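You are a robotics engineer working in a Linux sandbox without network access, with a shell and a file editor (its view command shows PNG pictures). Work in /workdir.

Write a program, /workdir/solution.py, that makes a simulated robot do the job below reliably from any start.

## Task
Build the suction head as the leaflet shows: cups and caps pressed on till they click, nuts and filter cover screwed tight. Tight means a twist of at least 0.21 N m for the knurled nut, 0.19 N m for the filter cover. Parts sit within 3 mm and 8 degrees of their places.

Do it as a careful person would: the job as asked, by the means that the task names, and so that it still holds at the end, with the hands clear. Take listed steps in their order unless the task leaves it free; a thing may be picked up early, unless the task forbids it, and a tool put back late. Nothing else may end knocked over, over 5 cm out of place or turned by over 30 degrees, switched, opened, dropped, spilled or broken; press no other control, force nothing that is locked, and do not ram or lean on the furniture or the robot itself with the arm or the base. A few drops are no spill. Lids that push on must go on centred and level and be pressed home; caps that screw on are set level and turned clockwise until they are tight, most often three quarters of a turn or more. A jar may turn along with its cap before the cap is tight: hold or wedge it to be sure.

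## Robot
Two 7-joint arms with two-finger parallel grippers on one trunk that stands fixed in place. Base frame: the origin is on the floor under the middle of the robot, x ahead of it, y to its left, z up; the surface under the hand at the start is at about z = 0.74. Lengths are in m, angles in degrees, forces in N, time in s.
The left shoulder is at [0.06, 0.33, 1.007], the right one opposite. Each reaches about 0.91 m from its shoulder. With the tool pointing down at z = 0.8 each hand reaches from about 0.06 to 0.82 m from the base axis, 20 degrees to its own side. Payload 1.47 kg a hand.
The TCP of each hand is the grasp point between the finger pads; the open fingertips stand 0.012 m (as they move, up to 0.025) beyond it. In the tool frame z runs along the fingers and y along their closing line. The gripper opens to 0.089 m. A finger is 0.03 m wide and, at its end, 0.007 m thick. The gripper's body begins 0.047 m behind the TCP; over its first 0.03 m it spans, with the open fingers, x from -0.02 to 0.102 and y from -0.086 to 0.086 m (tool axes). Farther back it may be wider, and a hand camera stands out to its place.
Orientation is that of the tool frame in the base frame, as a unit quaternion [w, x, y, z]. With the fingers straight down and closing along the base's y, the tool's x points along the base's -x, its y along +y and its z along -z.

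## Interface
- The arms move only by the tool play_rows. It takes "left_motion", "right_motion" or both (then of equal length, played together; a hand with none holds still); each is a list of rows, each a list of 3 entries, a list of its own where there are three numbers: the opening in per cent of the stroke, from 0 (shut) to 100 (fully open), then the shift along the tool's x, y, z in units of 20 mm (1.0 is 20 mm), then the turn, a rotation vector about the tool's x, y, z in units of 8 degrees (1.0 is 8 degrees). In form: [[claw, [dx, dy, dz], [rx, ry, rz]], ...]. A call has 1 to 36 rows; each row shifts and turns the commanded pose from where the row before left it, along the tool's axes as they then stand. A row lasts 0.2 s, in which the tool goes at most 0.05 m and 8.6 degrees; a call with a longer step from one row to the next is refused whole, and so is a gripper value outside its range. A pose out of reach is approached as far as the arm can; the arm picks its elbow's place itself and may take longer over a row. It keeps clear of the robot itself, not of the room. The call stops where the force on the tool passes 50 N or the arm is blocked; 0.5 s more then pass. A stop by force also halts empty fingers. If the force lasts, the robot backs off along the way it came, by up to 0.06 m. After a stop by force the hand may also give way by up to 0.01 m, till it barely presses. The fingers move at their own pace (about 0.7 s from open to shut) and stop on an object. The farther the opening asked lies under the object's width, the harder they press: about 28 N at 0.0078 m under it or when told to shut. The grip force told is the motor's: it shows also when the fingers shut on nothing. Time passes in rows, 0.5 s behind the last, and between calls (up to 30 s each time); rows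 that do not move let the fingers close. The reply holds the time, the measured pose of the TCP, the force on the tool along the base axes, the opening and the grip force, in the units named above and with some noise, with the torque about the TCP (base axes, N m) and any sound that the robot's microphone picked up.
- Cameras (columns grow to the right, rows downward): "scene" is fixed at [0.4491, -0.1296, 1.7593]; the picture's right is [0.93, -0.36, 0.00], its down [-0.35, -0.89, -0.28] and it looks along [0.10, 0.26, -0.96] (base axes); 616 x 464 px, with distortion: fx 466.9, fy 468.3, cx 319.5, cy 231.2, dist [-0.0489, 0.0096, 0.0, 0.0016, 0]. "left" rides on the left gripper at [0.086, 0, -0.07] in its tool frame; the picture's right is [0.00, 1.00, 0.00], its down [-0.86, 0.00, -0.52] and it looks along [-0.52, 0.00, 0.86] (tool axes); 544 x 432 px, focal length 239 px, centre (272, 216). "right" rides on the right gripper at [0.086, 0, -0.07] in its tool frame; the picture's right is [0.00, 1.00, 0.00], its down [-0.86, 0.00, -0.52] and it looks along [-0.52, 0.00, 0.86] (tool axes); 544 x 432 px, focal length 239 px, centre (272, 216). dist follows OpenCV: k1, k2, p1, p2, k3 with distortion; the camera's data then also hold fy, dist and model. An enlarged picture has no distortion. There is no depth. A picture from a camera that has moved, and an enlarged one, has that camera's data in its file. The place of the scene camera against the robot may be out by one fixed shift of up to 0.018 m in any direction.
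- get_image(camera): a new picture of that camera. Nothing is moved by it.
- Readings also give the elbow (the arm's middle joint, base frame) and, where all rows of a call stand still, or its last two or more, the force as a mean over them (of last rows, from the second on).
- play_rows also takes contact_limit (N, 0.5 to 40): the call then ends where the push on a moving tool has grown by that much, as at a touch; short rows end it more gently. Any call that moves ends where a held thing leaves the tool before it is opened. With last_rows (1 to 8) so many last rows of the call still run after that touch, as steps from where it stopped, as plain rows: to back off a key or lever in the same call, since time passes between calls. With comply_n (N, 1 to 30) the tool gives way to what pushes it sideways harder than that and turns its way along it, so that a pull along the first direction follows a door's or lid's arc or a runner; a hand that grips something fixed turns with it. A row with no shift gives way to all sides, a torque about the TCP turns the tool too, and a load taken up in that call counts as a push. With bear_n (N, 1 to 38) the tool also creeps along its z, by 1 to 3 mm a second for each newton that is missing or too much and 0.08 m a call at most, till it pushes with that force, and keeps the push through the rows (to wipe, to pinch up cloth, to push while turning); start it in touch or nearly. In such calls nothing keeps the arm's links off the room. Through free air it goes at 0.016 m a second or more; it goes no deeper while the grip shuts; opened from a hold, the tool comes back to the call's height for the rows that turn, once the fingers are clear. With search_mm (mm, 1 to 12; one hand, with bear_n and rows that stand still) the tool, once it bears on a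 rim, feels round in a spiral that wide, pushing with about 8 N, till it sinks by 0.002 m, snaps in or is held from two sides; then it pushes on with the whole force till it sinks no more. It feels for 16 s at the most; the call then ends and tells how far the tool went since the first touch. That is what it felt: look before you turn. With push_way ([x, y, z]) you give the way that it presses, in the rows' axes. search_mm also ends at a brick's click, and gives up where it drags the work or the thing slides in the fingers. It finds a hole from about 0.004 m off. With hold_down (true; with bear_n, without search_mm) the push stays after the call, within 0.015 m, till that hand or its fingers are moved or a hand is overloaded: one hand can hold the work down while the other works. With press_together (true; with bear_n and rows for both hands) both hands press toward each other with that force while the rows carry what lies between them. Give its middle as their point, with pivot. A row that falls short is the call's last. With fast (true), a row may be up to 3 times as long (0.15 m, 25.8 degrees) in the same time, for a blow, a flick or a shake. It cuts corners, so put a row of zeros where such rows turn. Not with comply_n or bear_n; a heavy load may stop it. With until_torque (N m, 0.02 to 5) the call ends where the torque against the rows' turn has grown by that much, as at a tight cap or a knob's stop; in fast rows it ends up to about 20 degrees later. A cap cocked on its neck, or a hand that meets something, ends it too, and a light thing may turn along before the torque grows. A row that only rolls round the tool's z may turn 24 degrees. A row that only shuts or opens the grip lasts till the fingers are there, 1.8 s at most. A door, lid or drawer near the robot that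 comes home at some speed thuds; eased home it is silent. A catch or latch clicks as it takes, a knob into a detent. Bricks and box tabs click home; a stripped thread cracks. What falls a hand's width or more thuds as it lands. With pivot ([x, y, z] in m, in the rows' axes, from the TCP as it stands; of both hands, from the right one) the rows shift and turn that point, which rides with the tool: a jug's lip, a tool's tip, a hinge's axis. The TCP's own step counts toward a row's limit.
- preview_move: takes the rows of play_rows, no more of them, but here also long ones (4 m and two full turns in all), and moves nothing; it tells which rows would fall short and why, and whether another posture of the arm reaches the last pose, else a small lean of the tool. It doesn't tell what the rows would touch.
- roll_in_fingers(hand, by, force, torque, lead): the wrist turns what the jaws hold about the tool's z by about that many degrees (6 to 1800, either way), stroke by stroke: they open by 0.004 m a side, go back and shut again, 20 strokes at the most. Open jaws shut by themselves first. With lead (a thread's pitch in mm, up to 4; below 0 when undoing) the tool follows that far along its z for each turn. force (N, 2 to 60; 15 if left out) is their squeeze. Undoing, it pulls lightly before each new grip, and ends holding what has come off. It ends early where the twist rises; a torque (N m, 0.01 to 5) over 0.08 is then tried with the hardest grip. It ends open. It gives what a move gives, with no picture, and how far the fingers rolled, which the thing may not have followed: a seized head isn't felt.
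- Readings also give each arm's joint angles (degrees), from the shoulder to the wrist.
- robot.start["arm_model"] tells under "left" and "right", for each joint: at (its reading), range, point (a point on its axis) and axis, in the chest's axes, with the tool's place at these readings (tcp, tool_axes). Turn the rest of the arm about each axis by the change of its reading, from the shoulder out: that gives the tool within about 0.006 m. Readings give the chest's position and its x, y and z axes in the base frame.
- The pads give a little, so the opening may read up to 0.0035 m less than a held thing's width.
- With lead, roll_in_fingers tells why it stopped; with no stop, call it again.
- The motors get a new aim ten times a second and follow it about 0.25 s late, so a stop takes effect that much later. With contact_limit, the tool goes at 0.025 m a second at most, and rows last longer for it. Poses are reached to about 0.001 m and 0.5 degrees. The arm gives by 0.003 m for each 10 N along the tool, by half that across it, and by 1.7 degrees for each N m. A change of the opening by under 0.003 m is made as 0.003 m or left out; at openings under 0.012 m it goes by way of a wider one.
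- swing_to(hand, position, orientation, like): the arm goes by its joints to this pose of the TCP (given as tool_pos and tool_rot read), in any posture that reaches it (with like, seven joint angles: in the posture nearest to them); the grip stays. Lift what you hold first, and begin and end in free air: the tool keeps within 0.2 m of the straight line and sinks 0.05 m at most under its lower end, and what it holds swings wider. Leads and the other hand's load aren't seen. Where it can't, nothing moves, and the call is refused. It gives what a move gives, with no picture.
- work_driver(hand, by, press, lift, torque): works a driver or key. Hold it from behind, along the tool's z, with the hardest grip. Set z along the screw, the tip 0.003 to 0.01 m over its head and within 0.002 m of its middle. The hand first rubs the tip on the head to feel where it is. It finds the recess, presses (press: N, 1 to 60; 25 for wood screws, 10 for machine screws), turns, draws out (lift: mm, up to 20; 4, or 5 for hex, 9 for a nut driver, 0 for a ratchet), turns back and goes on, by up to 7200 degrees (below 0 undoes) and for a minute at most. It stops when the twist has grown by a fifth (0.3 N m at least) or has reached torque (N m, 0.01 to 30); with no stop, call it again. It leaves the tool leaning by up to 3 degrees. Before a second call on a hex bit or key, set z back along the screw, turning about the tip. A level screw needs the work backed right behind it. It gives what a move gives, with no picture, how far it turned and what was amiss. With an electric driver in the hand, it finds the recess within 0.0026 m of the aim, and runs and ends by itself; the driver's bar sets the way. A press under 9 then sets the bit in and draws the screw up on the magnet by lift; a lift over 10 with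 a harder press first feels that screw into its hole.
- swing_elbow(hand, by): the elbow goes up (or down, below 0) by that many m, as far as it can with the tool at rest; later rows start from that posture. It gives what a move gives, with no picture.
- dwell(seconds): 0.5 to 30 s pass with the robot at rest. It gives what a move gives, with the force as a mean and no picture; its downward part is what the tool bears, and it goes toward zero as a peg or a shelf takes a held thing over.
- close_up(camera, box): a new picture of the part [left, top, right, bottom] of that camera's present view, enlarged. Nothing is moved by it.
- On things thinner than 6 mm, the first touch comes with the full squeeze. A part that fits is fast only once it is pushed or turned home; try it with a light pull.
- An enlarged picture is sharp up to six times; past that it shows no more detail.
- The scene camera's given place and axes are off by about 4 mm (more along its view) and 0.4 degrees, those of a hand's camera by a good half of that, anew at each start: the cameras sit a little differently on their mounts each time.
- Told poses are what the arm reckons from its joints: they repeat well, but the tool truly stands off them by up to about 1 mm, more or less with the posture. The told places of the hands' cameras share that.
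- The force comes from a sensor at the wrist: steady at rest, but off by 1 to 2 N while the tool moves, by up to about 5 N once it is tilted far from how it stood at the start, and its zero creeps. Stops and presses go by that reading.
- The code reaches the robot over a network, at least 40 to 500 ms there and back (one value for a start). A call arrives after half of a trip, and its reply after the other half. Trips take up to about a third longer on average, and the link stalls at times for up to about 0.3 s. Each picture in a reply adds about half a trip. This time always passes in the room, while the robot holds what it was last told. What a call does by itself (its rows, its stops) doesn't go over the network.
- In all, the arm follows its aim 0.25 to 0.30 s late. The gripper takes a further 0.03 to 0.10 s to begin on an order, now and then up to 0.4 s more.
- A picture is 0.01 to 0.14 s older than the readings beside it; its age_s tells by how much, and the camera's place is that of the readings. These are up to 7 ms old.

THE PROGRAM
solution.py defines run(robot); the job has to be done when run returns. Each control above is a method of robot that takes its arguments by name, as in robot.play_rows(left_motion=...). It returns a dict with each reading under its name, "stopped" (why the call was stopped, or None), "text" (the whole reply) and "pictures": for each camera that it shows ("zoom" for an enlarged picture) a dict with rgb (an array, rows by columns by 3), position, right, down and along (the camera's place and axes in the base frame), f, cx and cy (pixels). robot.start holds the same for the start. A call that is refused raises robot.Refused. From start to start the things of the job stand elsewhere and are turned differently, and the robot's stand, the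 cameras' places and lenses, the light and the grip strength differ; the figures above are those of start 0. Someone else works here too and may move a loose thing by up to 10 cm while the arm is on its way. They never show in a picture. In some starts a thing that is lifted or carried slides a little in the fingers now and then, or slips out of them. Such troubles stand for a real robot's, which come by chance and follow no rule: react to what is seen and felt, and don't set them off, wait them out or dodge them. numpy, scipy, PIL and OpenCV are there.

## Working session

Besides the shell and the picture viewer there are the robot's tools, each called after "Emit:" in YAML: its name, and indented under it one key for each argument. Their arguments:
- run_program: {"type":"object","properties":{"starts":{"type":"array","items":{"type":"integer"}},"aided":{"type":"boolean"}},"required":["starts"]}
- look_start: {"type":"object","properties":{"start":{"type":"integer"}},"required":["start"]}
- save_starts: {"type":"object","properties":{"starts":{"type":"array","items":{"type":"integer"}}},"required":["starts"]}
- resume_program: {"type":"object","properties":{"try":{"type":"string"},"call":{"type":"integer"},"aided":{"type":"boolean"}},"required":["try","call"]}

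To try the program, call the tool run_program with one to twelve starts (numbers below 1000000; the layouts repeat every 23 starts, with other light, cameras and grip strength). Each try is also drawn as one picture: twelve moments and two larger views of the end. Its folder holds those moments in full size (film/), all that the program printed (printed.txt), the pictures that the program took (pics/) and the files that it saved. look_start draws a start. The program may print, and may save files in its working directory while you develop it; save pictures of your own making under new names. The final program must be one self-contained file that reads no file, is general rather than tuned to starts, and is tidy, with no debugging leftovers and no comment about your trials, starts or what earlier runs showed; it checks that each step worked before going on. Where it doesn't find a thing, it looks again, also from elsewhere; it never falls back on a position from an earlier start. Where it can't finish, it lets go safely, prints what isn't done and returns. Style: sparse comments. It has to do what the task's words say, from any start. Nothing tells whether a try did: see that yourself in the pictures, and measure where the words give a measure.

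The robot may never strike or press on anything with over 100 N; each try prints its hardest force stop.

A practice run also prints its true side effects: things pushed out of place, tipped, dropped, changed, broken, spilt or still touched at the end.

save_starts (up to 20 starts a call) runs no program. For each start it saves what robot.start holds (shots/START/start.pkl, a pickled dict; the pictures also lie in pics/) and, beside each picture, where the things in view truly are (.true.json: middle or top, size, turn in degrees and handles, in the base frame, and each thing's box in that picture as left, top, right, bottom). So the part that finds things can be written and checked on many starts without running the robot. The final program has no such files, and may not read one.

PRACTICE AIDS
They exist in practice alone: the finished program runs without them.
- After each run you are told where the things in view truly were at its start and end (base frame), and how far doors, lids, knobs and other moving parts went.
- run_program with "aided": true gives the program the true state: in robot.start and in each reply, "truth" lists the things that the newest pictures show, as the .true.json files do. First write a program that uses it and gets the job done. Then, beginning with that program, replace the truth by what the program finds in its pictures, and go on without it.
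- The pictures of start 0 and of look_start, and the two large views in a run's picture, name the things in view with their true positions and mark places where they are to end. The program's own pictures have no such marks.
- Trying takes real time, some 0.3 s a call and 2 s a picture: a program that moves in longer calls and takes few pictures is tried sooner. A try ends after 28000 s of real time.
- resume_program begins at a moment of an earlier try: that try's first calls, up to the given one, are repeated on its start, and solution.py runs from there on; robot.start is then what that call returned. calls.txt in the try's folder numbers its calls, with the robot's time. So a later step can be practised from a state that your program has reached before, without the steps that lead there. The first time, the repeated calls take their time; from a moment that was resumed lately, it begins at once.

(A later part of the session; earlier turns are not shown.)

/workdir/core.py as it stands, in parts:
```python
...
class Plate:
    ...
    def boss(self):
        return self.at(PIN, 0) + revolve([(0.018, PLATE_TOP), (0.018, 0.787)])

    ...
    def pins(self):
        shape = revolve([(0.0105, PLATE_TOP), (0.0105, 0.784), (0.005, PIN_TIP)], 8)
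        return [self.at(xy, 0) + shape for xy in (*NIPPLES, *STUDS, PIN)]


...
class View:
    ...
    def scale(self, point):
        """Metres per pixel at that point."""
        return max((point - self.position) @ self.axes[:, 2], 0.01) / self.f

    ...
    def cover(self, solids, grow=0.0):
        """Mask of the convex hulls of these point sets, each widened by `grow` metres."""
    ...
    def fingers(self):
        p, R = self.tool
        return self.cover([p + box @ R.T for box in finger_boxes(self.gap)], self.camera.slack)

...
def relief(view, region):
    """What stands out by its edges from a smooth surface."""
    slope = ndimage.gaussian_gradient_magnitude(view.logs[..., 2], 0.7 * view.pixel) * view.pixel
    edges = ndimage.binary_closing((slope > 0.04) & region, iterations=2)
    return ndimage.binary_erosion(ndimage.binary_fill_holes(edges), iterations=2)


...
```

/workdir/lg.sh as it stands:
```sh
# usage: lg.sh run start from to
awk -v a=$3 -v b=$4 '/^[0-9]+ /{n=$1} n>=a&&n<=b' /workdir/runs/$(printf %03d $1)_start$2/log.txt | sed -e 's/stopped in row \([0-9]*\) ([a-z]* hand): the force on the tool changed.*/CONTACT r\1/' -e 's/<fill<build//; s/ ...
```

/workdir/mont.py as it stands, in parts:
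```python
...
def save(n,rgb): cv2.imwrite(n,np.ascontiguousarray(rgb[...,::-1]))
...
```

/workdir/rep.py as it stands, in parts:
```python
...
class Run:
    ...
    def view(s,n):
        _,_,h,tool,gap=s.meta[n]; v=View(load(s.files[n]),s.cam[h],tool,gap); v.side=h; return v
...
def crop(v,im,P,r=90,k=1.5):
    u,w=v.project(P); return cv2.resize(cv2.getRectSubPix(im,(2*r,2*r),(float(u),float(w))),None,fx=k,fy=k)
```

```bash
cd /workdir && cat src/z_dev.py h_drop.py lg2.sh t_all.py t_one.py t_rel.py t_dbg.py drops.py
```

```text
# ---- development logging
import pickle, traceback, builtins, re, time as _time
np.set_printoptions(precision=4, suppress=True, linewidth=200)
_log = open('log.txt', 'w'); _rec = []; _state = {'pic': 2}
def L(*a): builtins.print(*a, file=_log, flush=True)
def print(*a):
    L('##', *a)
    if not str(a[0]).startswith('Fitted'): builtins.print('[%d]' % _state.get('n', 0), *a)
def note(tag, arm, view, part=None):
    _rec.append((tag, view.number, arm.side, arm.load and (arm.load.kind.name, arm.load.centre, arm.load.frame), part and (part.kind.name, part.centre, part.frame)))
_call = Link.call
def _logged(self, control, **k):
    _state['n'] = _state.get('n', 0) + 1
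    try: r = _call(self, control, **k)
    except Exception as e:
        L(_state['n'], control, 'REFUSED', e); raise
    h = k.get('hand') or k.get('camera') or ('left' if 'left_motion' in k else 'right')
    who = '<'.join(f.name for f in [f for f in traceback.extract_stack()[-2:-9:-1] if not f.name.startswith('_')][:4])
    if 'left_tool_pos' in r:
        ex = [l[:110] for l in r['text'].split('\n') if not re.match(r'(time_s|left_|right_|chest|.* joints allow)', l)]
        L(_state['n'], 't%.0f' % r['time_s'], h[0], who, np.array(r[h + '_tool_pos']), 'F', r[h + '_ft_force'], 'Tz', r[h + '_torque'][2], 'g', r[h + '_finger_gap'], r[h + '_finger_force'],
          np.round(r[h + '_joint angles']).astype(int).tolist() if control != 'play_rows' else '', ex or '')
    else:
        _state['pic'] += 1; L(_state['n'], h[0], who, 'pic', _state['pic'])
    return r
Link.call = _logged
_vi = View.__init__
def _vinit(self, picture, camera, tool, gap):
    _vi(self, picture, camera, tool, gap); self.number = _state['pic']
    _rec.append(('view', self.number, 'left' if camera is _state['job'].arms[0].camera else 'right', tool, gap))
View.__init__ = _vinit
def _desc(p): return '%s %s up%.1f d%.1f' % (p.kind.name.split()[-1], p.centre, p.frame[2, 2], p.doubt * 1e3)
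_up = Bench.update
def _update(self, view, *a, **k):
    s = _up(self, view, *a, **k); L('  seen in', view.number, '; '.join(map(_desc, s)), 'missing', [k.name for k in self.missing()]); return s
Bench.update = _update
_ch = Job.choose
def _choose(self, seat):
    t = _time.process_time(); g, d = _ch(self, seat)
    L('  plan', g and (g.arm.side, _desc(g.part), g.p, 'toolz', g.R[:, 2].round(2), 'cost %.1f' % g.cost), d, '%.1fs' % (_time.process_time() - t)); return g, d
Job.choose = _choose
_ji = Job.__init__
def _jinit(self, robot): _state['job'] = self; _ji(self, robot)
Job.__init__ = _jinit
_run = run
def run(robot):
    try: _run(robot)
    except Exception: L(traceback.format_exc()); builtins.print(traceback.format_exc()[-900:])
    j = _state['job']
    pickle.dump(dict(rec=_rec, cams={a.side: (a.camera.mount, a.camera.wood, a.plate and (a.plate.xy, a.plate.yaw)) for a in j.arms}, leaflet=j.bench.leaflet and j.bench.leaflet.ends), open('rec.pkl', 'wb'))
    for a in j.arms: L(a.side, a.camera.mount, a.plate)

# ---- development only: in aided tries, let parts fall to practise the recovery
_swing = Arm.swing
_H = dict(on=False, rng=None, dropped=set(), truth=None, p=0.65)
def _truth(tag, kind=None):
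    t = _H['truth'] or []
    L('  TRUTH', tag, [(x['name'].split()[-1], np.round(x['centre'], 4).tolist(), x.get('turn', x.get('yaw')), x.get('tilt')) for x in t if kind is None or x['name'] == kind.name])
_call2 = Link.call
def _call3(self, control, **k):
    if _H.get('cap') and _state['n'] > _H['cap']: _H['cap'] = None; raise GiveUp('too long')
    r = _call2(self, control, **k)
    if r.get('truth'): 
        _H['truth'] = r['truth']
        if _H.get('kind'): _truth('pic', _H['kind'])
    return r
Link.call = _call3
def _dswing(self, p, R, q):
    j = _state['job']; key = len(j.todo)
    if _H['on'] and self.load is not None and self.plate.outside(p) < 0.01 and key not in _H['dropped'] and _H['rng'].random() < _H['p']:
        _H['dropped'].add(key)
        q0 = self.read('joint angles'); qm = q0 + (1 - _H['rng'].uniform(0, 0.05) / max(norm(p - self.pose[0]), 0.05)) * (q - q0)
        if _swing(self, *self.chain.forward(qm)[:2], qm):
            print('DROP %s at %s' % (self.load.kind.name, self.load.moved(*self.pose).centre))
            _H['kind'] = self.load.kind; _H['cap'] = _state['n'] + 280
            self.grip(min(self.load.kind.width + 0.012, STROKE)); self.grip(0); self.check_load()
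    return _swing(self, p, R, q)
Arm.swing = _dswing
_fill = Job.fill
def _dfill(self, seat):
    try: return _fill(self, seat)
    except GiveUp as e:
        if not _H['on']: raise
        print('FAILED', e); _H['cap'] = None; _H['p'] = 0.65 if _H['p'] > 0.66 else 0; self.todo[1:] = []; self.bench.fitted.append(replace(seat.part(self.bench.plate), centre=np.array([2., 2, 0.8])))
        return True
    finally: _H['kind'] = _H['cap'] = None
Job.fill = _dfill
_run2 = run
def run(robot):
    _H['on'] = bool(robot.start.get('truth'))
    _H['rng'] = np.random.default_rng(int(robot.start['pictures']['left']['rgb'].sum()) % 100000)
    _run2(robot)
# usage: lg2.sh run start from to [width]: log without repeated truth lines and dull calls
sh /workdir/lg.sh $1 $2 $3 $4 ${5:-200} | grep -v "look<.*F \[" | awk '/TRUTH/{if($0==t)next; t=$0} {print}' | grep -v "move<go\|move<twist\|move<lift"
# checks identification against the truth in aided runs: t_all.py kind run...
from rep import *
from pick import cases
import sys,collections
def shown(R,v,kd,P):
    best=None
    for kind,o,over in find_patches(v,R.plate[v.side],R.leaflet,[],kd):
        if kind is kd and np.linalg.norm(o.middle-v.project(P))*v.scale(P)<0.5*kd.width:
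            ps=[p for p in (identify(o,kd,f) for f in [TABLE]*int(not over)+[PLATE_TOP]) if p and not(p.astray and R.plate[v.side].outside(p.centre))]
            if ps: return min(ps,key=lambda p:p.doubt),o
            best=None,o
    return best or (None,None)
if __name__=='__main__':
    name=sys.argv[1]; kd=next(k for k in KINDS if k.name.endswith(name)); RR={}; cnt=collections.Counter(); bad=[]; per=collections.Counter()
    for run,st,n,who,P,yaw,tilt in cases(map(int,sys.argv[2:]),name):
        if who in('has_slid','is_on') or P[2]>PLATE_TOP+0.03 or (tilt<5 and PLATE_TOP+kd.height/2+0.003<P[2]): continue
        R=RR.get((run,st)) or Run(run,st); RR[run,st]=R; v=R.view(n); uv=v.project(P); r=0.6*kd.width/v.scale(P)
        if not(r<uv[0]<v.shape[1]-r and r<uv[1]<v.shape[0]-r) or v.scale(P)>0.0014 or v.sample(v.fingers(),P): continue
        near=v.scale(P)<0.0006; key=(st,tuple(P.round(2)),near); per[key]+=1
        if per[key]>5: continue
        p,o=shown(R,v,kd,P); t=p and np.degrees(np.arccos(p.frame[2,2].clip(-1,1)))
        res='none' if p is None else 'ok' if (abs(t-tilt)<20 or not kd.sided and abs(180-t-tilt)<20) and np.linalg.norm(p.centre-P)<(0.003 if near else 0.008) else 'WRONG'
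        cnt[int(round(tilt/30)*30),'plate' if P[2]>0.775 else 'table','near' if near else 'far',res]+=1
        if res!='ok' and (near or res=='WRONG'):
            im=draw(v,[p] if p else []); a=cv2.resize(crop(v,im,P,int(0.9*max(kd.width,kd.height,0.03)/v.scale(P)),1),(190,190)); cv2.putText(a,'%d:%d t%d %s'%(st,n,tilt,'-' if p is None else int(t)),(3,14),0,.5,(255,255,0)); bad.append(a)
    for k in sorted(cnt): print(k,cnt[k])
    if bad: save('view/bad.png',mont(bad[:24],8))
from rep import *
import sys
run,st,name=int(sys.argv[1]),int(sys.argv[2]),sys.argv[3]; P=np.array(eval(sys.argv[4])); kd=next(k for k in KINDS if k.name.endswith(name))
R=Run(run,st); ims=[]
for n in map(int,sys.argv[5:]):
    v=R.view(n); im=v.picture['rgb'].copy(); r=int(1.0*max(kd.width,kd.height)/v.scale(P))
    m=np.zeros_like(im); m[v.coloured(kd.hue,kd.strength)]=(255,128,0); m[v.coloured(**BRASS)]=(255,255,0)
    ps=[]
    for kind,o,over in find_patches(v,R.plate[v.side],R.leaflet,[],kd):
        if kind is kd and np.linalg.norm(o.middle-v.project(P))*v.scale(P)<0.7*kd.width:
            ps+=[p for p in (identify(o,kd,f) for f in [TABLE]*int(not over)+[PLATE_TOP]) if p]
    print(n,[(p.centre,p.frame[2,2].round(1),round(p.doubt*1e3,2)) for p in ps])
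    ims+=[cv2.resize(crop(v,x,P,r,1),(240,240)) for x in (draw(v,ps,im),m)]
save('view/one.png',mont(ims,6))
from rep import *
import sys
from PIL import Image
R=Run(int(sys.argv[1]),int(sys.argv[2])); ims=[]
for n in map(int,sys.argv[3:]):
    v=R.view(n); P=R.plate[v.side]
    im=v.picture['rgb'].copy()
    face=v.cover([P.face(0.002)]); pins=v.cover(P.pins(),0.0015)
    bare=face&~pins&~v.fingers()&~v.cover([P.boss()],0.0015)
    m=relief(v,bare)
    o=im.copy(); o[m]=(o[m]*0.5+np.array([255,0,255])*0.5).astype(np.uint8)
    c=P.at((0,0),PLATE_TOP); r=int(min(0.09/v.scale(c),200))
    ims.append(np.vstack([crop(v,im,c,r,200/r)[:400,:400],crop(v,o,c,r,200/r)[:400,:400]]))
Image.fromarray(np.hstack(ims)).save('view/rel.png')
from rep import *
import sys
run,st,name=int(sys.argv[1]),int(sys.argv[2]),sys.argv[3]; P=np.array(eval(sys.argv[4])); kd=next(k for k in KINDS if k.name.endswith(name))
R=Run(run,st)
for n in map(int,sys.argv[5:]):
    v=R.view(n)
    for kind,o,over in find_patches(v,R.plate[v.side],R.leaflet,[],kd):
        if kind is kd and np.linalg.norm(o.middle-v.project(P))*v.scale(P)<0.9*kd.width:
            print(n,'area',o.area,'free',o.free.sum(),over,'limit %.2f'%(0.5+600*v.scale(P)))
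            for fl in (TABLE,PLATE_TOP)[:1+over]:
              for tip,yaws in((0,[0]),(180,[0]),(kd.lies_at,[0,90,180,270])):
                for y in yaws:
                    p=o.fit(lambda x:resting(kd,x[:2],x[2] if len(yaws)>1 else 0,tip,fl),[*P[:2],y]); print('   ',fl,tip,p.centre,p.frame[:,2].round(2),'%.2f'%(p.doubt*1e3),is_belied(o,p))
import re,sys,glob,ast
import numpy as np
for d in sorted(glob.glob('runs/%03d_start*'%int(sys.argv[1]))):
    lines=open(d+'/log.txt').read().split('\n'); n=0; cur=None
    plate=re.findall(r'Plate\(xy=array\(\[(.*?)\]\)',lines[-2]+lines[-3]); plate=np.array([float(x) for x in plate[0].split(',')])
    for i,l in enumerate(lines):
        m=re.match(r'(\d+) ',l)
        if m: n=int(m.group(1))
        if l.startswith('## DROP'):
            at=np.array([float(x) for x in re.search(r'\[(.*)\]',l).group(1).split()]); cur=dict(n=n,at=at,k=l.split()[3],t=None,ev=[],seen=0)
        elif cur:
            if 'TRUTH' in l and cur['seen']<2 and 'pic' in lines[i-1] and 'look' in lines[i-1]:
                t=ast.literal_eval(l[l.index('['):]); cur['seen']+=1
                t=[x for x in t if not (x[3]==0 and x[1][2]>0.7885)] or t
                cur['t']=min(t,key=lambda x:np.linalg.norm(np.array(x[1][:2])-cur['at'][:2])-(0.3 if x[3] else 0)) if t else None
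            if l.startswith('##'):
                cur['ev'].append(l)
                if re.match('## (Fitted|FAILED|Stopping)',l):
                    t=cur['t']; e=cur['ev']
                    print(d[9:],cur['n'],cur['k'],t and (np.round((np.array(t[1][:2])-plate)*1e3).astype(int).tolist(),t[1][2],t[2],t[3]),'->',n,l[3:11],'setbacks',sum('Setback' in x for x in e),'notthere',sum('not where' in x for x in e)); cur=None
```

```bash
cd /workdir && python drops.py 24 && cat rep.py pick.py && ls runs/024_start103 | head
```

```text
start1 126 nut ([-627, -2903], 0.014, -94.0, 90) -> 407 FAILED t setbacks 3 notthere 0
start100 80 nut ([208, 27], 0.754, -143.0, 90) -> 119 Fitted:  setbacks 1 notthere 0
start100 169 nut ([-117, 77], 0.751, 32.0, 39) -> 251 Fitted:  setbacks 2 notthere 0
start100 297 cap ([18, -28], 0.786, 139.0, 90) -> 369 Fitted:  setbacks 1 notthere 0
start100 415 cap ([-14, 20], 0.786, 48.0, 89) -> 483 Fitted:  setbacks 1 notthere 1
start100 495 ring ([42, 91], 0.784, 60.0, 0) -> 523 Fitted:  setbacks 1 notthere 0
start100 534 ring ([7, 76], 0.784, 119.0, 0) -> 622 Fitted:  setbacks 2 notthere 5
start100 633 ring ([36, -41], 0.784, -133.0, 0) -> 753 Fitted:  setbacks 1 notthere 4
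start101 79 bar ([-20, 88], 0.786, 97.0, 0) -> 122 Fitted:  setbacks 1 notthere 0
start101 133 nut ([-138, 135], 0.748, 121.0, 0) -> 222 Fitted:  setbacks 1 notthere 0
start102 80 nut ([20, 92], 0.792, -75.0, 90) -> 156 Fitted:  setbacks 1 notthere 0
start102 181 nut ([-39, 356], 0.748, -56.0, 180) -> 255 Fitted:  setbacks 1 notthere 0
start102 383 ring ([67, 22], 0.749, 1.0, 90) -> 416 Fitted:  setbacks 1 notthere 0
start102 439 ring ([67, 22], 0.749, 1.0, 90) -> 467 Fitted:  setbacks 1 notthere 0
start102 512 ring ([-51, -37], 0.749, -119.0, 90) -> 550 Fitted:  setbacks 1 notthere 1
start103 60 bar ([32, 261], 0.748, -119.0, 180) -> 88 Fitted:  setbacks 1 notthere 0
start103 126 nut ([-48, 175], 0.748, 93.0, 0) -> 160 Fitted:  setbacks 1 notthere 0
start103 203 cap ([-29, -91], 0.791, 162.0, 180) -> 281 Fitted:  setbacks 2 notthere 0
start103 352 ring ([-11, 67], 0.787, 39.0, 90) -> 378 Fitted:  setbacks 1 notthere 0
start103 390 ring ([-11, 67], 0.787, 39.0, 90) -> 582 FAILED t setbacks 8 notthere 1
start23 79 nut ([-61, 330], 0.748, 70.0, 0) -> 115 Fitted:  setbacks 1 notthere 0
start23 125 nut ([-26, 209], 0.748, 78.0, 0) -> 167 Fitted:  setbacks 1 notthere 0
start23 219 cap ([98, 92], 0.748, 80.0, 90) -> 251 Fitted:  setbacks 1 notthere 0
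start23 298 cap ([-47, -16], 0.791, -89.0, 0) -> 329 Fitted:  setbacks 1 notthere 0
start23 378 ring ([39, 326], 0.746, -158.0, 0) -> 390 Fitted:  setbacks 0 notthere 0
start23 422 cup ([157, 184], 0.754, 102.0, 82) -> 451 Fitted:  setbacks 1 notthere 0
start23 551 cup ([-36, -30], 0.792, 24.0, 73) -> 617 Fitted:  setbacks 1 notthere 0
start46 60 bar ([21, 188], 0.748, 86.0, 180) -> 90 Fitted:  setbacks 1 notthere 0
start46 100 nut ([30, 190], 0.748, 136.0, 0) -> 135 Fitted:  setbacks 1 notthere 0
start46 145 nut ([-117, 288], 0.748, -98.0, 180) -> 221 Fitted:  setbacks 1 notthere 0
start46 273 cap ([26, -24], 0.786, -96.0, 90) -> 337 Fitted:  setbacks 1 notthere 0
start46 407 ring ([-196, 107], 0.749, -40.0, 90) -> 435 Fitted:  setbacks 1 notthere 0
start46 506 ring ([-81, -95], 0.746, -153.0, 0) -> 532 Fitted:  setbacks 1 notthere 0
start46 544 cup ([18, 40], 0.792, 64.0, 73) -> 598 Fitted:  setbacks 1 notthere 0
start46 609 cup ([4, 33], 0.792, -123.0, 82) -> 660 Fitted:  setbacks 1 notthere 0
start46 721 cup ([4, 33], 0.792, -121.0, 82) -> 774 Fitted:  setbacks 1 notthere 0
start46 805 cover ([-95, -283], 0.762, -32.0, 93) -> 872 Fitted:  setbacks 1 notthere 0
start6 62 bar ([16, 82], 0.788, -89.0, 13) -> 118 Fitted:  setbacks 1 notthere 2
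start6 163 nut ([-286, 85], 0.748, -46.0, 0) -> 202 Fitted:  setbacks 1 notthere 0
start6 305 cap ([-70, -29], 0.753, 34.0, 0) -> 352 Fitted:  setbacks 1 notthere 0
start6 398 ring ([266, 147], 0.746, 21.0, 180) -> 430 Fitted:  setbacks 1 notthere 0
start6 470 ring ([-66, -69], 0.746, 33.0, 180) -> 751 FAILED t setbacks 4 notthere 12
from mont import *
exec(open('/workdir/src/a_head.py').read()+open('/workdir/src/b_vision.py').read())
np.set_printoptions(precision=4,suppress=True,linewidth=170)
KN={k.name:k for k in KINDS}
class Run:
    def __init__(s,run,st):
        s.d=f'/workdir/runs/{run:03d}_start{st}'; s.R=pickle.load(open(s.d+'/rec.pkl','rb')); s.files=sorted(glob.glob(s.d+'/pics/*.png'),key=lambda f:(int(f.split('/')[-1].split('_')[0]),f))
        s.cam={}; s.plate={}
        for h,(m,w,p) in s.R['cams'].items():
            c=Camera(); c.mount=m; c.wood=w; c.slack=.0015; s.cam[h]=c; s.plate[h]=Plate(*p)
        s.meta={r[1]:r for r in s.R['rec'] if r[0]=='view'}; s.leaflet=Leaflet(s.R['leaflet'])
        s.notes=[r for r in s.R['rec'] if r[0]!='view']
    def view(s,n):
        _,_,h,tool,gap=s.meta[n]; v=View(load(s.files[n]),s.cam[h],tool,gap); v.side=h; return v
def draw(v,parts,im=None,col=(255,0,255)):
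    im=v.picture['rgb'].copy() if im is None else im
    for p in parts:
        cv2.polylines(im,[cv2.convexHull(np.rint(v.project(p.points())*16).astype(np.int32))],True,col,1,cv2.LINE_AA,4)
    return im
def crop(v,im,P,r=90,k=1.5):
    u,w=v.project(P); return cv2.resize(cv2.getRectSubPix(im,(2*r,2*r),(float(u),float(w))),None,fx=k,fy=k)
# collects (run,start,pic,truth pose) of a kind of part from aided logs
import re,glob,ast,numpy as np
def cases(runs,kind):
    out=[]
    for run in runs:
      for d in sorted(glob.glob('runs/%03d_start*'%run)):
        lines=open(d+'/log.txt').read().split('\n')
        for i,l in enumerate(lines):
            m=re.match(r'\d+ \w look<(\w+).* pic (\d+)',l)
            if m and 'TRUTH' in lines[i+1]:
                for t in ast.literal_eval(lines[i+1][lines[i+1].index('['):]):
                    if t[0]==kind: out.append((run,int(d.split('start')[1]),int(m.group(2)),m.group(1),np.array(t[1]),t[2],t[3]))
    return out
calls.txt
film
film.png
log.txt
pics
printed.txt
rec.pkl
solution.py
```

```bash
cd /workdir && sh lg2.sh 24 6 468 620 260 | grep -E "TRUTH|##|seen in|plan|pic" | cut -c1-260 | head -70
```

```text
## DROP spacer ring at [0.5337 0.0057 0.8276]
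 TRUTH pic [('ring', [0.63, 0.134, 0.789], -166.0, 0), ('ring', [0.534, 0.006, 0.746], 33.0, 180), ('ring', [0.631, 0.015, 0.789], -170.0, 0), ('ring', [0.57, 0.135, 0.789], -54.0, 0)]
476 l look<is_on<regain<fit pic 68
## Setback: the spacer ring slipped out of the fingers.
480 l look<recover pic 69
 seen in 69 cup [ 0.654 -0.1501 0.757 ] up1.0 d0.5; cup [ 0.4883 -0.1279 0.757 ] up1.0 d0.8 missing ['spacer ring']
483 l look<overview<search<recover pic 70
486 l look<overview<search<recover pic 71
 seen in 70 cup [ 0.654 -0.1501 0.757 ] up1.0 d0.5; cup [ 0.4875 -0.1275 0.757 ] up1.0 d0.9; filter [ 0.7155 -0.12 0.757 ] up1.0 d1.0; cover [ 0.3719 -0.1362 0.7665] up1.0 d0.9; cup [ 0.5855 -0.2668 0.757 ] up1.0 d0.8 missing ['spacer ring']
 seen in 71 cup [ 0.7526 -0.2311 0.757 ] up1.0 d1.1; filter [ 0.715 -0.1201 0.757 ] up1.0 d1.1; cup [ 0.654 -0.1501 0.757 ] up1.0 d0.5 missing ['spacer ring']
491 r look<overview<search<recover pic 72
494 r look<overview<search<recover pic 73
 seen in 72 cup [ 0.5855 -0.2664 0.757 ] up1.0 d0.7; cup [ 0.4881 -0.1249 0.757 ] up1.0 d0.7; cover [ 0.373 -0.1336 0.7665] up1.0 d0.7; cup [ 0.6537 -0.1484 0.757 ] up1.0 d0.8; filter [ 0.715 -0.1201 0.757 ] up1.0 d1.1; ring [0.5366 0.0076 0.75 ] up0.0 d4.0 mi
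 seen in 73 cup [ 0.6535 -0.1489 0.757 ] up1.0 d0.8; cup [ 0.7536 -0.2288 0.757 ] up1.0 d0.8; cup [ 0.4869 -0.1255 0.757 ] up1.0 d0.9; filter [ 0.7157 -0.1187 0.757 ] up1.0 d0.9 missing []
 plan ('right', 'ring [0.5366 0.0076 0.75 ] up0.0 d4.0', array([0.5176, 0.0022, 0.769 ]), 'toolz', array([ 0.17, 0.05, -0.98]), 'cost 8.9') False 3.1s
497 r look<approach pic 74
 seen in 74 missing ['spacer ring']
## The spacer ring is not where it was; looking again.
500 r look<approach pic 75
 seen in 75 cup [ 0.4886 -0.1256 0.757 ] up1.0 d0.4; ring [0.5345 0.0057 0.746 ] up1.0 d0.6; cup [ 0.656 -0.1497 0.757 ] up1.0 d0.8; cup [ 0.7569 -0.2298 0.757 ] up1.0 d0.9; filter [ 0.7157 -0.1187 0.757 ] up1.0 d0.9 missing []
 plan ('left', 'ring [0.5345 0.0057 0.746 ] up1.0 d0.6', array([0.5245, 0.0057, 0.767 ]), 'toolz', array([ 0., 0., -1.]), 'cost 4.9') False 2.0s
505 l look<approach pic 76
 seen in 76 missing ['spacer ring']
## The spacer ring is not where it was; looking again.
508 l look<approach pic 77
 seen in 77 cup [ 0.4885 -0.1249 0.757 ] up1.0 d0.5; ring [0.5343 0.0058 0.746 ] up1.0 d0.7; cup [ 0.5855 -0.2664 0.757 ] up1.0 d0.7 missing []
 plan ('right', 'ring [0.5343 0.0058 0.746 ] up1.0 d0.7', array([0.5243, 0.0058, 0.767 ]), 'toolz', array([ 0., 0., -1.]), 'cost 6.1') False 1.5s
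513 r look<approach pic 78
 seen in 78 ring [0.5325 0.0054 0.746 ] up1.0 d1.0 missing []
 plan ('right', 'ring [0.5325 0.0054 0.746 ] up1.0 d1.0', array([0.5225, 0.0054, 0.767 ]), 'toolz', array([ 0., 0., -1.]), 'cost 4.6') False 1.9s
 TRUTH pic [('ring', [0.63, 0.134, 0.789], -166.0, 0), ('ring', [0.533, 0.006, 0.746], 33.0, 180), ('ring', [0.631, 0.015, 0.789], -170.0, 0), ('ring', [0.57, 0.135, 0.789], -54.0, 0)]
 TRUTH pic [('ring', [0.63, 0.134, 0.789], -166.0, 0), ('ring', [0.534, 0.006, 0.806], 33.0, 180), ('ring', [0.631, 0.015, 0.789], -170.0, 0), ('ring', [0.57, 0.135, 0.789], -54.0, 0)]
 TRUTH pic [('ring', [0.63, 0.134, 0.789], -166.0, 0), ('ring', [0.426, 0.0, 0.806], 33.0, 180), ('ring', [0.631, 0.015, 0.789], -170.0, 0), ('ring', [0.57, 0.135, 0.789], -54.0, 0)]
 TRUTH pic [('ring', [0.63, 0.134, 0.789], -166.0, 0), ('ring', [0.426, 0.0, 0.761], 33.0, 180), ('ring', [0.631, 0.015, 0.789], -170.0, 0), ('ring', [0.57, 0.135, 0.789], -54.0, 0)]
 TRUTH pic [('ring', [0.63, 0.134, 0.789], -166.0, 0), ('ring', [0.426, 0.0, 0.746], 33.0, 180), ('ring', [0.631, 0.015, 0.789], -170.0, 0), ('ring', [0.57, 0.135, 0.789], -54.0, 0)]
 TRUTH pic [('ring', [0.63, 0.134, 0.789], -166.0, 0), ('ring', [0.427, 0.0, 0.746], 33.0, 180), ('ring', [0.631, 0.015, 0.789], -170.0, 0), ('ring', [0.57, 0.135, 0.789], -54.0, 0)]
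 plan ('right', 'ring [ 0.4251 -0. 0.746 ] up1.0 d10.0', array([ 0.4251, -0. , 0.767 ]), 'toolz', array([ 0., 0., -1.]), 'cost -0.5') True 0.1s
528 r look<approach pic 79
 seen in 79 ring [ 0.4262 -0.0002 0.746 ] up1.0 d0.2 missing []
 plan ('right', 'ring [ 0.4262 -0.0002 0.746 ] up1.0 d0.2', array([ 0.4262, -0.0002, 0.767 ]), 'toolz', array([ 0., 0., -1.]), 'cost -0.5') True 0.1s
 TRUTH pic [('ring', [0.63, 0.134, 0.789], -166.0, 0), ('ring', [0.426, 0.0, 0.746], 33.0, 180), ('ring', [0.631, 0.015, 0.789], -170.0, 0), ('ring', [0.57, 0.135, 0.789], -54.0, 0)]
 TRUTH pic [('ring', [0.63, 0.134, 0.789], -166.0, 0), ('ring', [0.426, -0.001, 0.806], 33.0, 180), ('ring', [0.631, 0.015, 0.789], -170.0, 0), ('ring', [0.57, 0.135, 0.789], -54.0, 0)]
 TRUTH pic [('ring', [0.63, 0.134, 0.789], -166.0, 0), ('ring', [0.545, 0.016, 0.784], 18.0, 180), ('ring', [0.631, 0.015, 0.789], -170.0, 0), ('ring', [0.57, 0.135, 0.789], -54.0, 0)]
538 r look<is_on<regain<fit pic 80
## Setback: the spacer ring slipped out of the fingers.
542 r look<recover pic 81
 seen in 81 cup [ 0.6541 -0.1491 0.757 ] up1.0 d0.5; cup [ 0.4885 -0.1249 0.757 ] up1.0 d0.5; ring [0.5236 0.016 0.746 ] up1.0 d2.8 missing []
 plan ('right', 'ring [0.5236 0.016 0.746 ] up1.0 d2.8', array([0.5225, 0.016 , 0.7684]), 'toolz', array([ 0.1 , -0. , -0.99]), 'cost 2.9') True 0.7s
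546 r look<approach pic 82
 seen in 82 missing []
## The spacer ring is not where it was; looking again.
549 r look<approach pic 83
 seen in 83 cup [ 0.488 -0.1255 0.757 ] up1.0 d0.6; cup [ 0.6541 -0.1491 0.757 ] up1.0 d0.5 missing ['spacer ring']
552 r look<overview<search<approach pic 84
555 r look<overview<search<approach pic 85
 seen in 84 cup [ 0.585 -0.2656 0.757 ] up1.0 d0.6; cup [ 0.4878 -0.124 0.757 ] up1.0 d0.7; cover [ 0.3723 -0.1337 0.7665] up1.0 d0.9; cup [ 0.6541 -0.1491 0.757 ] up1.0 d0.5 missing ['spacer ring']
 seen in 85 cup [ 0.7535 -0.2277 0.757 ] up1.0 d0.7; cup [ 0.5849 -0.2661 0.757 ] up1.0 d0.7; cup [ 0.6541 -0.1491 0.757 ] up1.0 d0.5; filter [ 0.7157 -0.1173 0.757 ] up1.0 d0.9; ring [0.5287 0.0561 0.746 ] up1.0 d4.3 missing []
 plan ('right', 'ring [0.5287 0.0561 0.746 ] up1.0 d4.3', array([0.5187, 0.0561, 0.767 ]), 'toolz', array([ 0., 0., -1.]), 'cost 2.5') False 1.6s
559 r look<approach pic 86
 seen in 86 missing ['spacer ring']
## The spacer ring is not where it was; looking again.
562 r look<approach pic 87
 seen in 87 cup [ 0.4887 -0.126 0.757 ] up1.0 d0.6; cup [ 0.6541 -0.1491 0.757 ] up1.0 d0.5 missing ['spacer ring']
565 r look<overview<search<approach pic 88
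568 r look<overview<search<approach pic 89
 seen in 88 cup [ 0.5856 -0.266 0.757 ] up1.0 d0.7; cup [ 0.4881 -0.1251 0.757 ] up1.0 d0.7; cup [ 0.6538 -0.1483 0.757 ] up1.0 d0.7; cover [ 0.3735 -0.1345 0.7665] up1.0 d0.8; ring [0.546 0.042 0.746] up1.0 d4.1 missing []
 seen in 89 cup [ 0.5854 -0.2665 0.757 ] up1.0 d0.7; cup [ 0.6535 -0.1488 0.757 ] up1.0 d0.7; cup [ 0.7537 -0.2279 0.757 ] up1.0 d0.8; filter [ 0.7158 -0.1179 0.757 ] up1.0 d1.0; cup [ 0.4881 -0.1251 0.757 ] up1.0 d0.7 missing []
 plan None False 2.1s
572 l look<gaze<review<approach pic 90
 seen in 90 missing []
```

```bash
cd /workdir && sh lg2.sh 24 100 532 760 230 | grep -E "TRUTH|##|seen in|plan" | sed -E 's/(cup|filter|cover) \[[^]]*\] up[-0-9.]* d[0-9.]*;? ?//g' | cut -c1-200 | head -90
```

```text
## DROP spacer ring at [0.6069 0.1512 0.8373]
 TRUTH pic [('ring', [0.642, 0.167, 0.784], 60.0, 0), ('ring', [0.631, 0.135, 0.789], -54.0, 0), ('ring', [0.591, 0.453, 0.746], -142.0, 0), ('ring', [0.607, 0.151, 0.784], 119.0, 0)]
## Setback: the spacer ring slipped out of the fingers.
 seen in 71 ring [0.6077 0.1497 0.784 ] up1.0 d0.7; ring [0.6411 0.1661 0.784 ] up1.0 d1.2; missing []
 plan ('left', 'ring [0.6077 0.1497 0.784 ] up1.0 d0.7', array([0.6089, 0.1485, 0.8072]), 'toolz', array([-0.12, 0.12, -0.98]), 'cost 11.7') False 4.9s
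 seen in 72 missing []
## The spacer ring is not where it was; looking again.
 seen in 73 ring [0.6071 0.1512 0.784 ] up1.0 d1.2; ring [0.6411 0.1661 0.784 ] up1.0 d1.2; missing []
 plan ('left', 'ring [0.6071 0.1512 0.784 ] up1.0 d1.2', array([0.6083, 0.15 , 0.8072]), 'toolz', array([-0.12, 0.12, -0.98]), 'cost 13.1') False 4.1s
 seen in 74 missing []
## The spacer ring is not where it was; looking again.
 seen in 75 ring [0.6075 0.1502 0.784 ] up1.0 d0.7; ring [0.6417 0.1669 0.784 ] up1.0 d1.7; ring [0.5908 0.4531 0.746 ] up1.0 d0.4 missing []
 plan ('left', 'ring [0.6075 0.1502 0.784 ] up1.0 d0.7', array([0.5995, 0.148 , 0.8072]), 'toolz', array([-0.17, -0.04, -0.98]), 'cost 12.4') False 4.9s
 seen in 76 ring [0.632 0.1651 0.788 ] up0.0 d0.9 missing []
## The spacer ring is not where it was; looking again.
 seen in 77 ring [0.5921 0.4551 0.746 ] up1.0 d0.6; ring [0.6375 0.166 0.788 ] up0.0 d2.0 missing []
 plan ('left', 'ring [0.6375 0.166 0.788 ] up0.0 d2.0', array([0.6364, 0.1561, 0.8118]), 'toolz', array([ 0., 0., -1.]), 'cost 10.6') False 3.9s
 seen in 78 ring [0.6076 0.15 0.784 ] up1.0 d0.4 missing []
## The spacer ring is not where it was; looking again.
 seen in 79 ring [0.5915 0.4551 0.746 ] up1.0 d0.8; ring [0.6413 0.1652 0.784 ] up1.0 d1.2; missing []
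 plan ('left', 'ring [0.6076 0.15 0.784 ] up1.0 d0.4', array([0.5996, 0.1478, 0.8072]), 'toolz', array([-0.17, -0.04, -0.98]), 'cost 12.5') False 4.8s
 seen in 80 ring [0.6432 0.1678 0.784 ] up1.0 d0.8; ring [0.609 0.1507 0.784 ] up1.0 d0.8; missing []
 plan ('left', 'ring [0.609 0.1507 0.784 ] up1.0 d0.8', array([0.601 , 0.1486, 0.8072]), 'toolz', array([-0.17, -0.04, -0.98]), 'cost 13.8') False 4.7s
 TRUTH pic [('ring', [0.642, 0.167, 0.784], 60.0, 0), ('ring', [0.631, 0.135, 0.789], -54.0, 0), ('ring', [0.591, 0.453, 0.746], -142.0, 0), ('ring', [0.607, 0.15, 0.784], 119.0, 0)]
 TRUTH pic [('ring', [0.642, 0.167, 0.784], 60.0, 0), ('ring', [0.631, 0.135, 0.789], -54.0, 0), ('ring', [0.591, 0.453, 0.746], -142.0, 0), ('ring', [0.607, 0.151, 0.845], 120.0, 0)]
 TRUTH pic [('ring', [0.642, 0.167, 0.784], 60.0, 0), ('ring', [0.631, 0.135, 0.789], -54.0, 0), ('ring', [0.591, 0.453, 0.746], -142.0, 0), ('ring', [0.548, 0.35, 0.806], 120.0, 0)]
 TRUTH pic [('ring', [0.642, 0.167, 0.784], 60.0, 0), ('ring', [0.631, 0.135, 0.789], -54.0, 0), ('ring', [0.591, 0.453, 0.746], -142.0, 0), ('ring', [0.549, 0.35, 0.761], 120.0, 0)]
 TRUTH pic [('ring', [0.642, 0.167, 0.784], 60.0, 0), ('ring', [0.631, 0.135, 0.789], -54.0, 0), ('ring', [0.591, 0.453, 0.746], -142.0, 0), ('ring', [0.549, 0.35, 0.746], 120.0, 0)]
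 plan ('left', 'ring [0.6432 0.1678 0.784 ] up1.0 d0.8', array([0.6407, 0.1581, 0.805 ]), 'toolz', array([ 0., 0., -1.]), 'cost 13.9') False 2.4s
 seen in 81 missing []
## The spacer ring is not where it was; looking again.
 seen in 82 missing []
 plan ('left', 'ring [0.5506 0.3502 0.746 ] up1.0 d10.0', array([0.5506, 0.3502, 0.767 ]), 'toolz', array([ 0., 0., -1.]), 'cost 0.0') True 0.1s
 seen in 83 ring [0.5487 0.3494 0.746 ] up1.0 d0.2 missing []
 plan ('left', 'ring [0.5487 0.3494 0.746 ] up1.0 d0.2', array([0.5487, 0.3494, 0.767 ]), 'toolz', array([ 0., 0., -1.]), 'cost -0.5') True 0.1s
 TRUTH pic [('ring', [0.642, 0.167, 0.784], 60.0, 0), ('ring', [0.631, 0.135, 0.789], -54.0, 0), ('ring', [0.591, 0.453, 0.746], -142.0, 0), ('ring', [0.623, 0.324, 0.746], 121.0, 0)]
## Setback: the fingers did not close on the spacer ring.
 seen in 84 ring [0.5914 0.453 0.746 ] up1.0 d0.4; ring [0.6233 0.3235 0.746 ] up1.0 d0.6; missing []
 plan ('left', 'ring [0.6233 0.3235 0.746 ] up1.0 d0.6', array([0.6233, 0.3235, 0.767 ]), 'toolz', array([ 0., 0., -1.]), 'cost 0.0') True 0.1s
 seen in 85 ring [0.6232 0.3239 0.746 ] up1.0 d0.2; ring [0.6004 0.2091 0.746 ] up1.0 d1.4 missing []
 plan ('left', 'ring [0.6232 0.3239 0.746 ] up1.0 d0.2', array([0.6232, 0.3239, 0.767 ]), 'toolz', array([ 0., 0., -1.]), 'cost -0.5') True 0.3s
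 TRUTH pic [('ring', [0.642, 0.167, 0.784], 60.0, 0), ('ring', [0.631, 0.135, 0.789], -54.0, 0), ('ring', [0.591, 0.453, 0.746], -142.0, 0), ('ring', [0.623, 0.324, 0.806], 121.0, 0)]
 TRUTH pic [('ring', [0.642, 0.167, 0.784], 60.0, 0), ('ring', [0.631, 0.135, 0.789], -54.0, 0), ('ring', [0.591, 0.453, 0.746], -142.0, 0), ('ring', [0.623, 0.324, 0.846], 121.0, 0)]
 TRUTH pic [('ring', [0.642, 0.167, 0.784], 60.0, 0), ('ring', [0.631, 0.135, 0.789], -54.0, 0), ('ring', [0.591, 0.453, 0.746], -142.0, 0), ('ring', [0.57, 0.134, 0.846], 121.0, 0)]
 TRUTH pic [('ring', [0.642, 0.167, 0.784], 60.0, 0), ('ring', [0.631, 0.135, 0.789], -54.0, 0), ('ring', [0.591, 0.453, 0.746], -142.0, 0), ('ring', [0.57, 0.135, 0.835], 121.0, 0)]
 TRUTH pic [('ring', [0.642, 0.167, 0.784], 60.0, 0), ('ring', [0.631, 0.135, 0.789], -54.0, 0), ('ring', [0.591, 0.453, 0.746], -142.0, 0), ('ring', [0.57, 0.135, 0.817], 121.0, 0)]
 TRUTH pic [('ring', [0.642, 0.167, 0.784], 60.0, 0), ('ring', [0.631, 0.135, 0.789], -54.0, 0), ('ring', [0.591, 0.453, 0.746], -142.0, 0), ('ring', [0.57, 0.135, 0.789], 121.0, 0)]
 TRUTH pic [('ring', [0.642, 0.167, 0.784], 60.0, 0), ('ring', [0.631, 0.135, 0.789], -54.0, 0), ('ring', [0.591, 0.453, 0.746], -142.0, 0), ('ring', [0.571, 0.135, 0.789], 121.0, 0)]
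## Fitted: spacer ring.
 plan ('left', 'ring [0.5914 0.453 0.746 ] up1.0 d0.4', array([0.5914, 0.453 , 0.767 ]), 'toolz', array([ 0., 0., -1.]), 'cost 0.0') True 0.4s
 seen in 87 ring [0.5912 0.4528 0.746 ] up1.0 d0.2 missing []
 plan ('left', 'ring [0.5912 0.4528 0.746 ] up1.0 d0.2', array([0.5912, 0.4528, 0.767 ]), 'toolz', array([ 0., 0., -1.]), 'cost -0.5') True 0.3s
## DROP spacer ring at [0.6355 0.0329 0.847 ]
 TRUTH pic [('ring', [0.642, 0.167, 0.784], 60.0, 0), ('ring', [0.631, 0.135, 0.789], -54.0, 0), ('ring', [0.636, 0.034, 0.784], -133.0, 0), ('ring', [0.571, 0.135, 0.789], 121.0, 0)]
## Setback: the spacer ring slipped out of the fingers.
 seen in 89 ring [0.6357 0.0347 0.784 ] up1.0 d1.6; filter [ 0.7204 
 plan ('left', 'ring [0.6357 0.0347 0.784 ] up1.0 d1.6', array([0.6357, 0.0347, 0.805 ]), 'toolz', array([ 0., 0., -1.]), 'cost 3.1') True 0.9s
 seen in 90 missing ['spacer ring']
## The spacer ring is not where it was; looking again.
 seen in 91 ring [0.636 0.0346 0.784 ] up1.0 d1.8; filter [ 0.7204 -0
 plan ('right', 'ring [0.636 0.0346 0.784 ] up1.0 d1.8', array([0.636 , 0.0346, 0.805 ]), 'toolz', array([ 0., 0., -1.]), 'cost 3.6') True 2.9s
 seen in 92 missing ['spacer ring']
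## The spacer ring is not where it was; looking again.
 seen in 93 ring [0.636 0.0354 0.784 ] up1.0 d1.2; filter [ 0.7204 -0
 plan ('right', 'ring [0.636 0.0354 0.784 ] up1.0 d1.2', array([0.636 , 0.0354, 0.805 ]), 'toolz', array([ 0., 0., -1.]), 'cost 4.6') True 2.5s
 seen in 94 missing ['spacer ring']
## The spacer ring is not where it was; looking again.
 seen in 95 missing ['spacer ring']
 seen in 96 missing ['spacer ring']
 seen in 97 missing ['spa
 seen in 98 missing ['spacer ring']
 seen in 99 missing ['spacer ring']
 seen in 100 ring [0.6366 0.1638 0.788 ] up0.0 d1.3 missing []
 plan ('left', 'ring [0.6366 0.1638 0.788 ] up0.0 d1.3', array([0.6347, 0.154 , 0.8118]), 'toolz', array([ 0., 0., -1.]), 'cost 7.0') False 5.0s
 seen in 101 missing []
## The spacer ring is not where it was; looking again.
 seen in 102 missing ['spacer ring']
 seen in 103 missing ['spacer ring']
 seen in 104 missing ['spacer ring']
 seen in 105 missing ['spacer ring']
 seen in 106 missing ['spacer ring']
 seen in 107 missing ['spacer ring']
 seen in 108 missing ['spacer ring']
 seen in 109 missing ['spacer ring']
 seen in 110 missing ['spacer ring']
 seen in 111 missing ['spacer ring']
 seen in 112 missing ['spacer ring']
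 seen in 113 missing ['spacer ring']
 seen in 114 missing ['spacer ring']
 plan ('left', 'ring [0.6377 0.0365 0.7811] up-0.9 d0.6', array([0.6377, 0.0365, 0.8051]), 'toolz', array([ 0., 0., -1.]), 'cost 3.7') False 3.3s
```

```bash
cd /workdir && cat > t_rel2.py <<'EOF'
from rep import *
import sys
R=Run(int(sys.argv[1]),int(sys.argv[2])); P0=np.array(eval(sys.argv[3])); ims=[]
for n in map(int,sys.argv[4:]):
    v=R.view(n); P=R.plate[v.side]
    im=v.picture['rgb'].copy()
    face=v.cover([P.face(0.002)]); pins=v.cover(P.pins(),0.0015)
    bare=face&~pins&~v.fingers()&~v.cover([P.boss()],0.0015)
    m=relief(v,bare)
    o=im.copy(); o[m]=(o[m]*0.5+np.array([255,0,255])*0.5).astype(np.uint8)
    r=int(0.028/v.scale(P0))
    a=cv2.resize(crop(v,im,P0,r,1),(230,230)); cv2.putText(a,str(n),(3,14),0,.5,(255,0,0))
    ims.append(np.vstack([a,cv2.resize(crop(v,o,P0,r,1),(230,230))]))
save('view/rel.png',np.hstack(ims))
EOF
python t_rel2.py 24 100 "(0.636,0.034,0.784)" 89 90 91 92 94 113 && cp view/rel.png view/rel_a.png && python t_rel2.py 24 100 "(0.62,0.158,0.784)" 71 72 74 76 78 81
```

```text
(no output)
```

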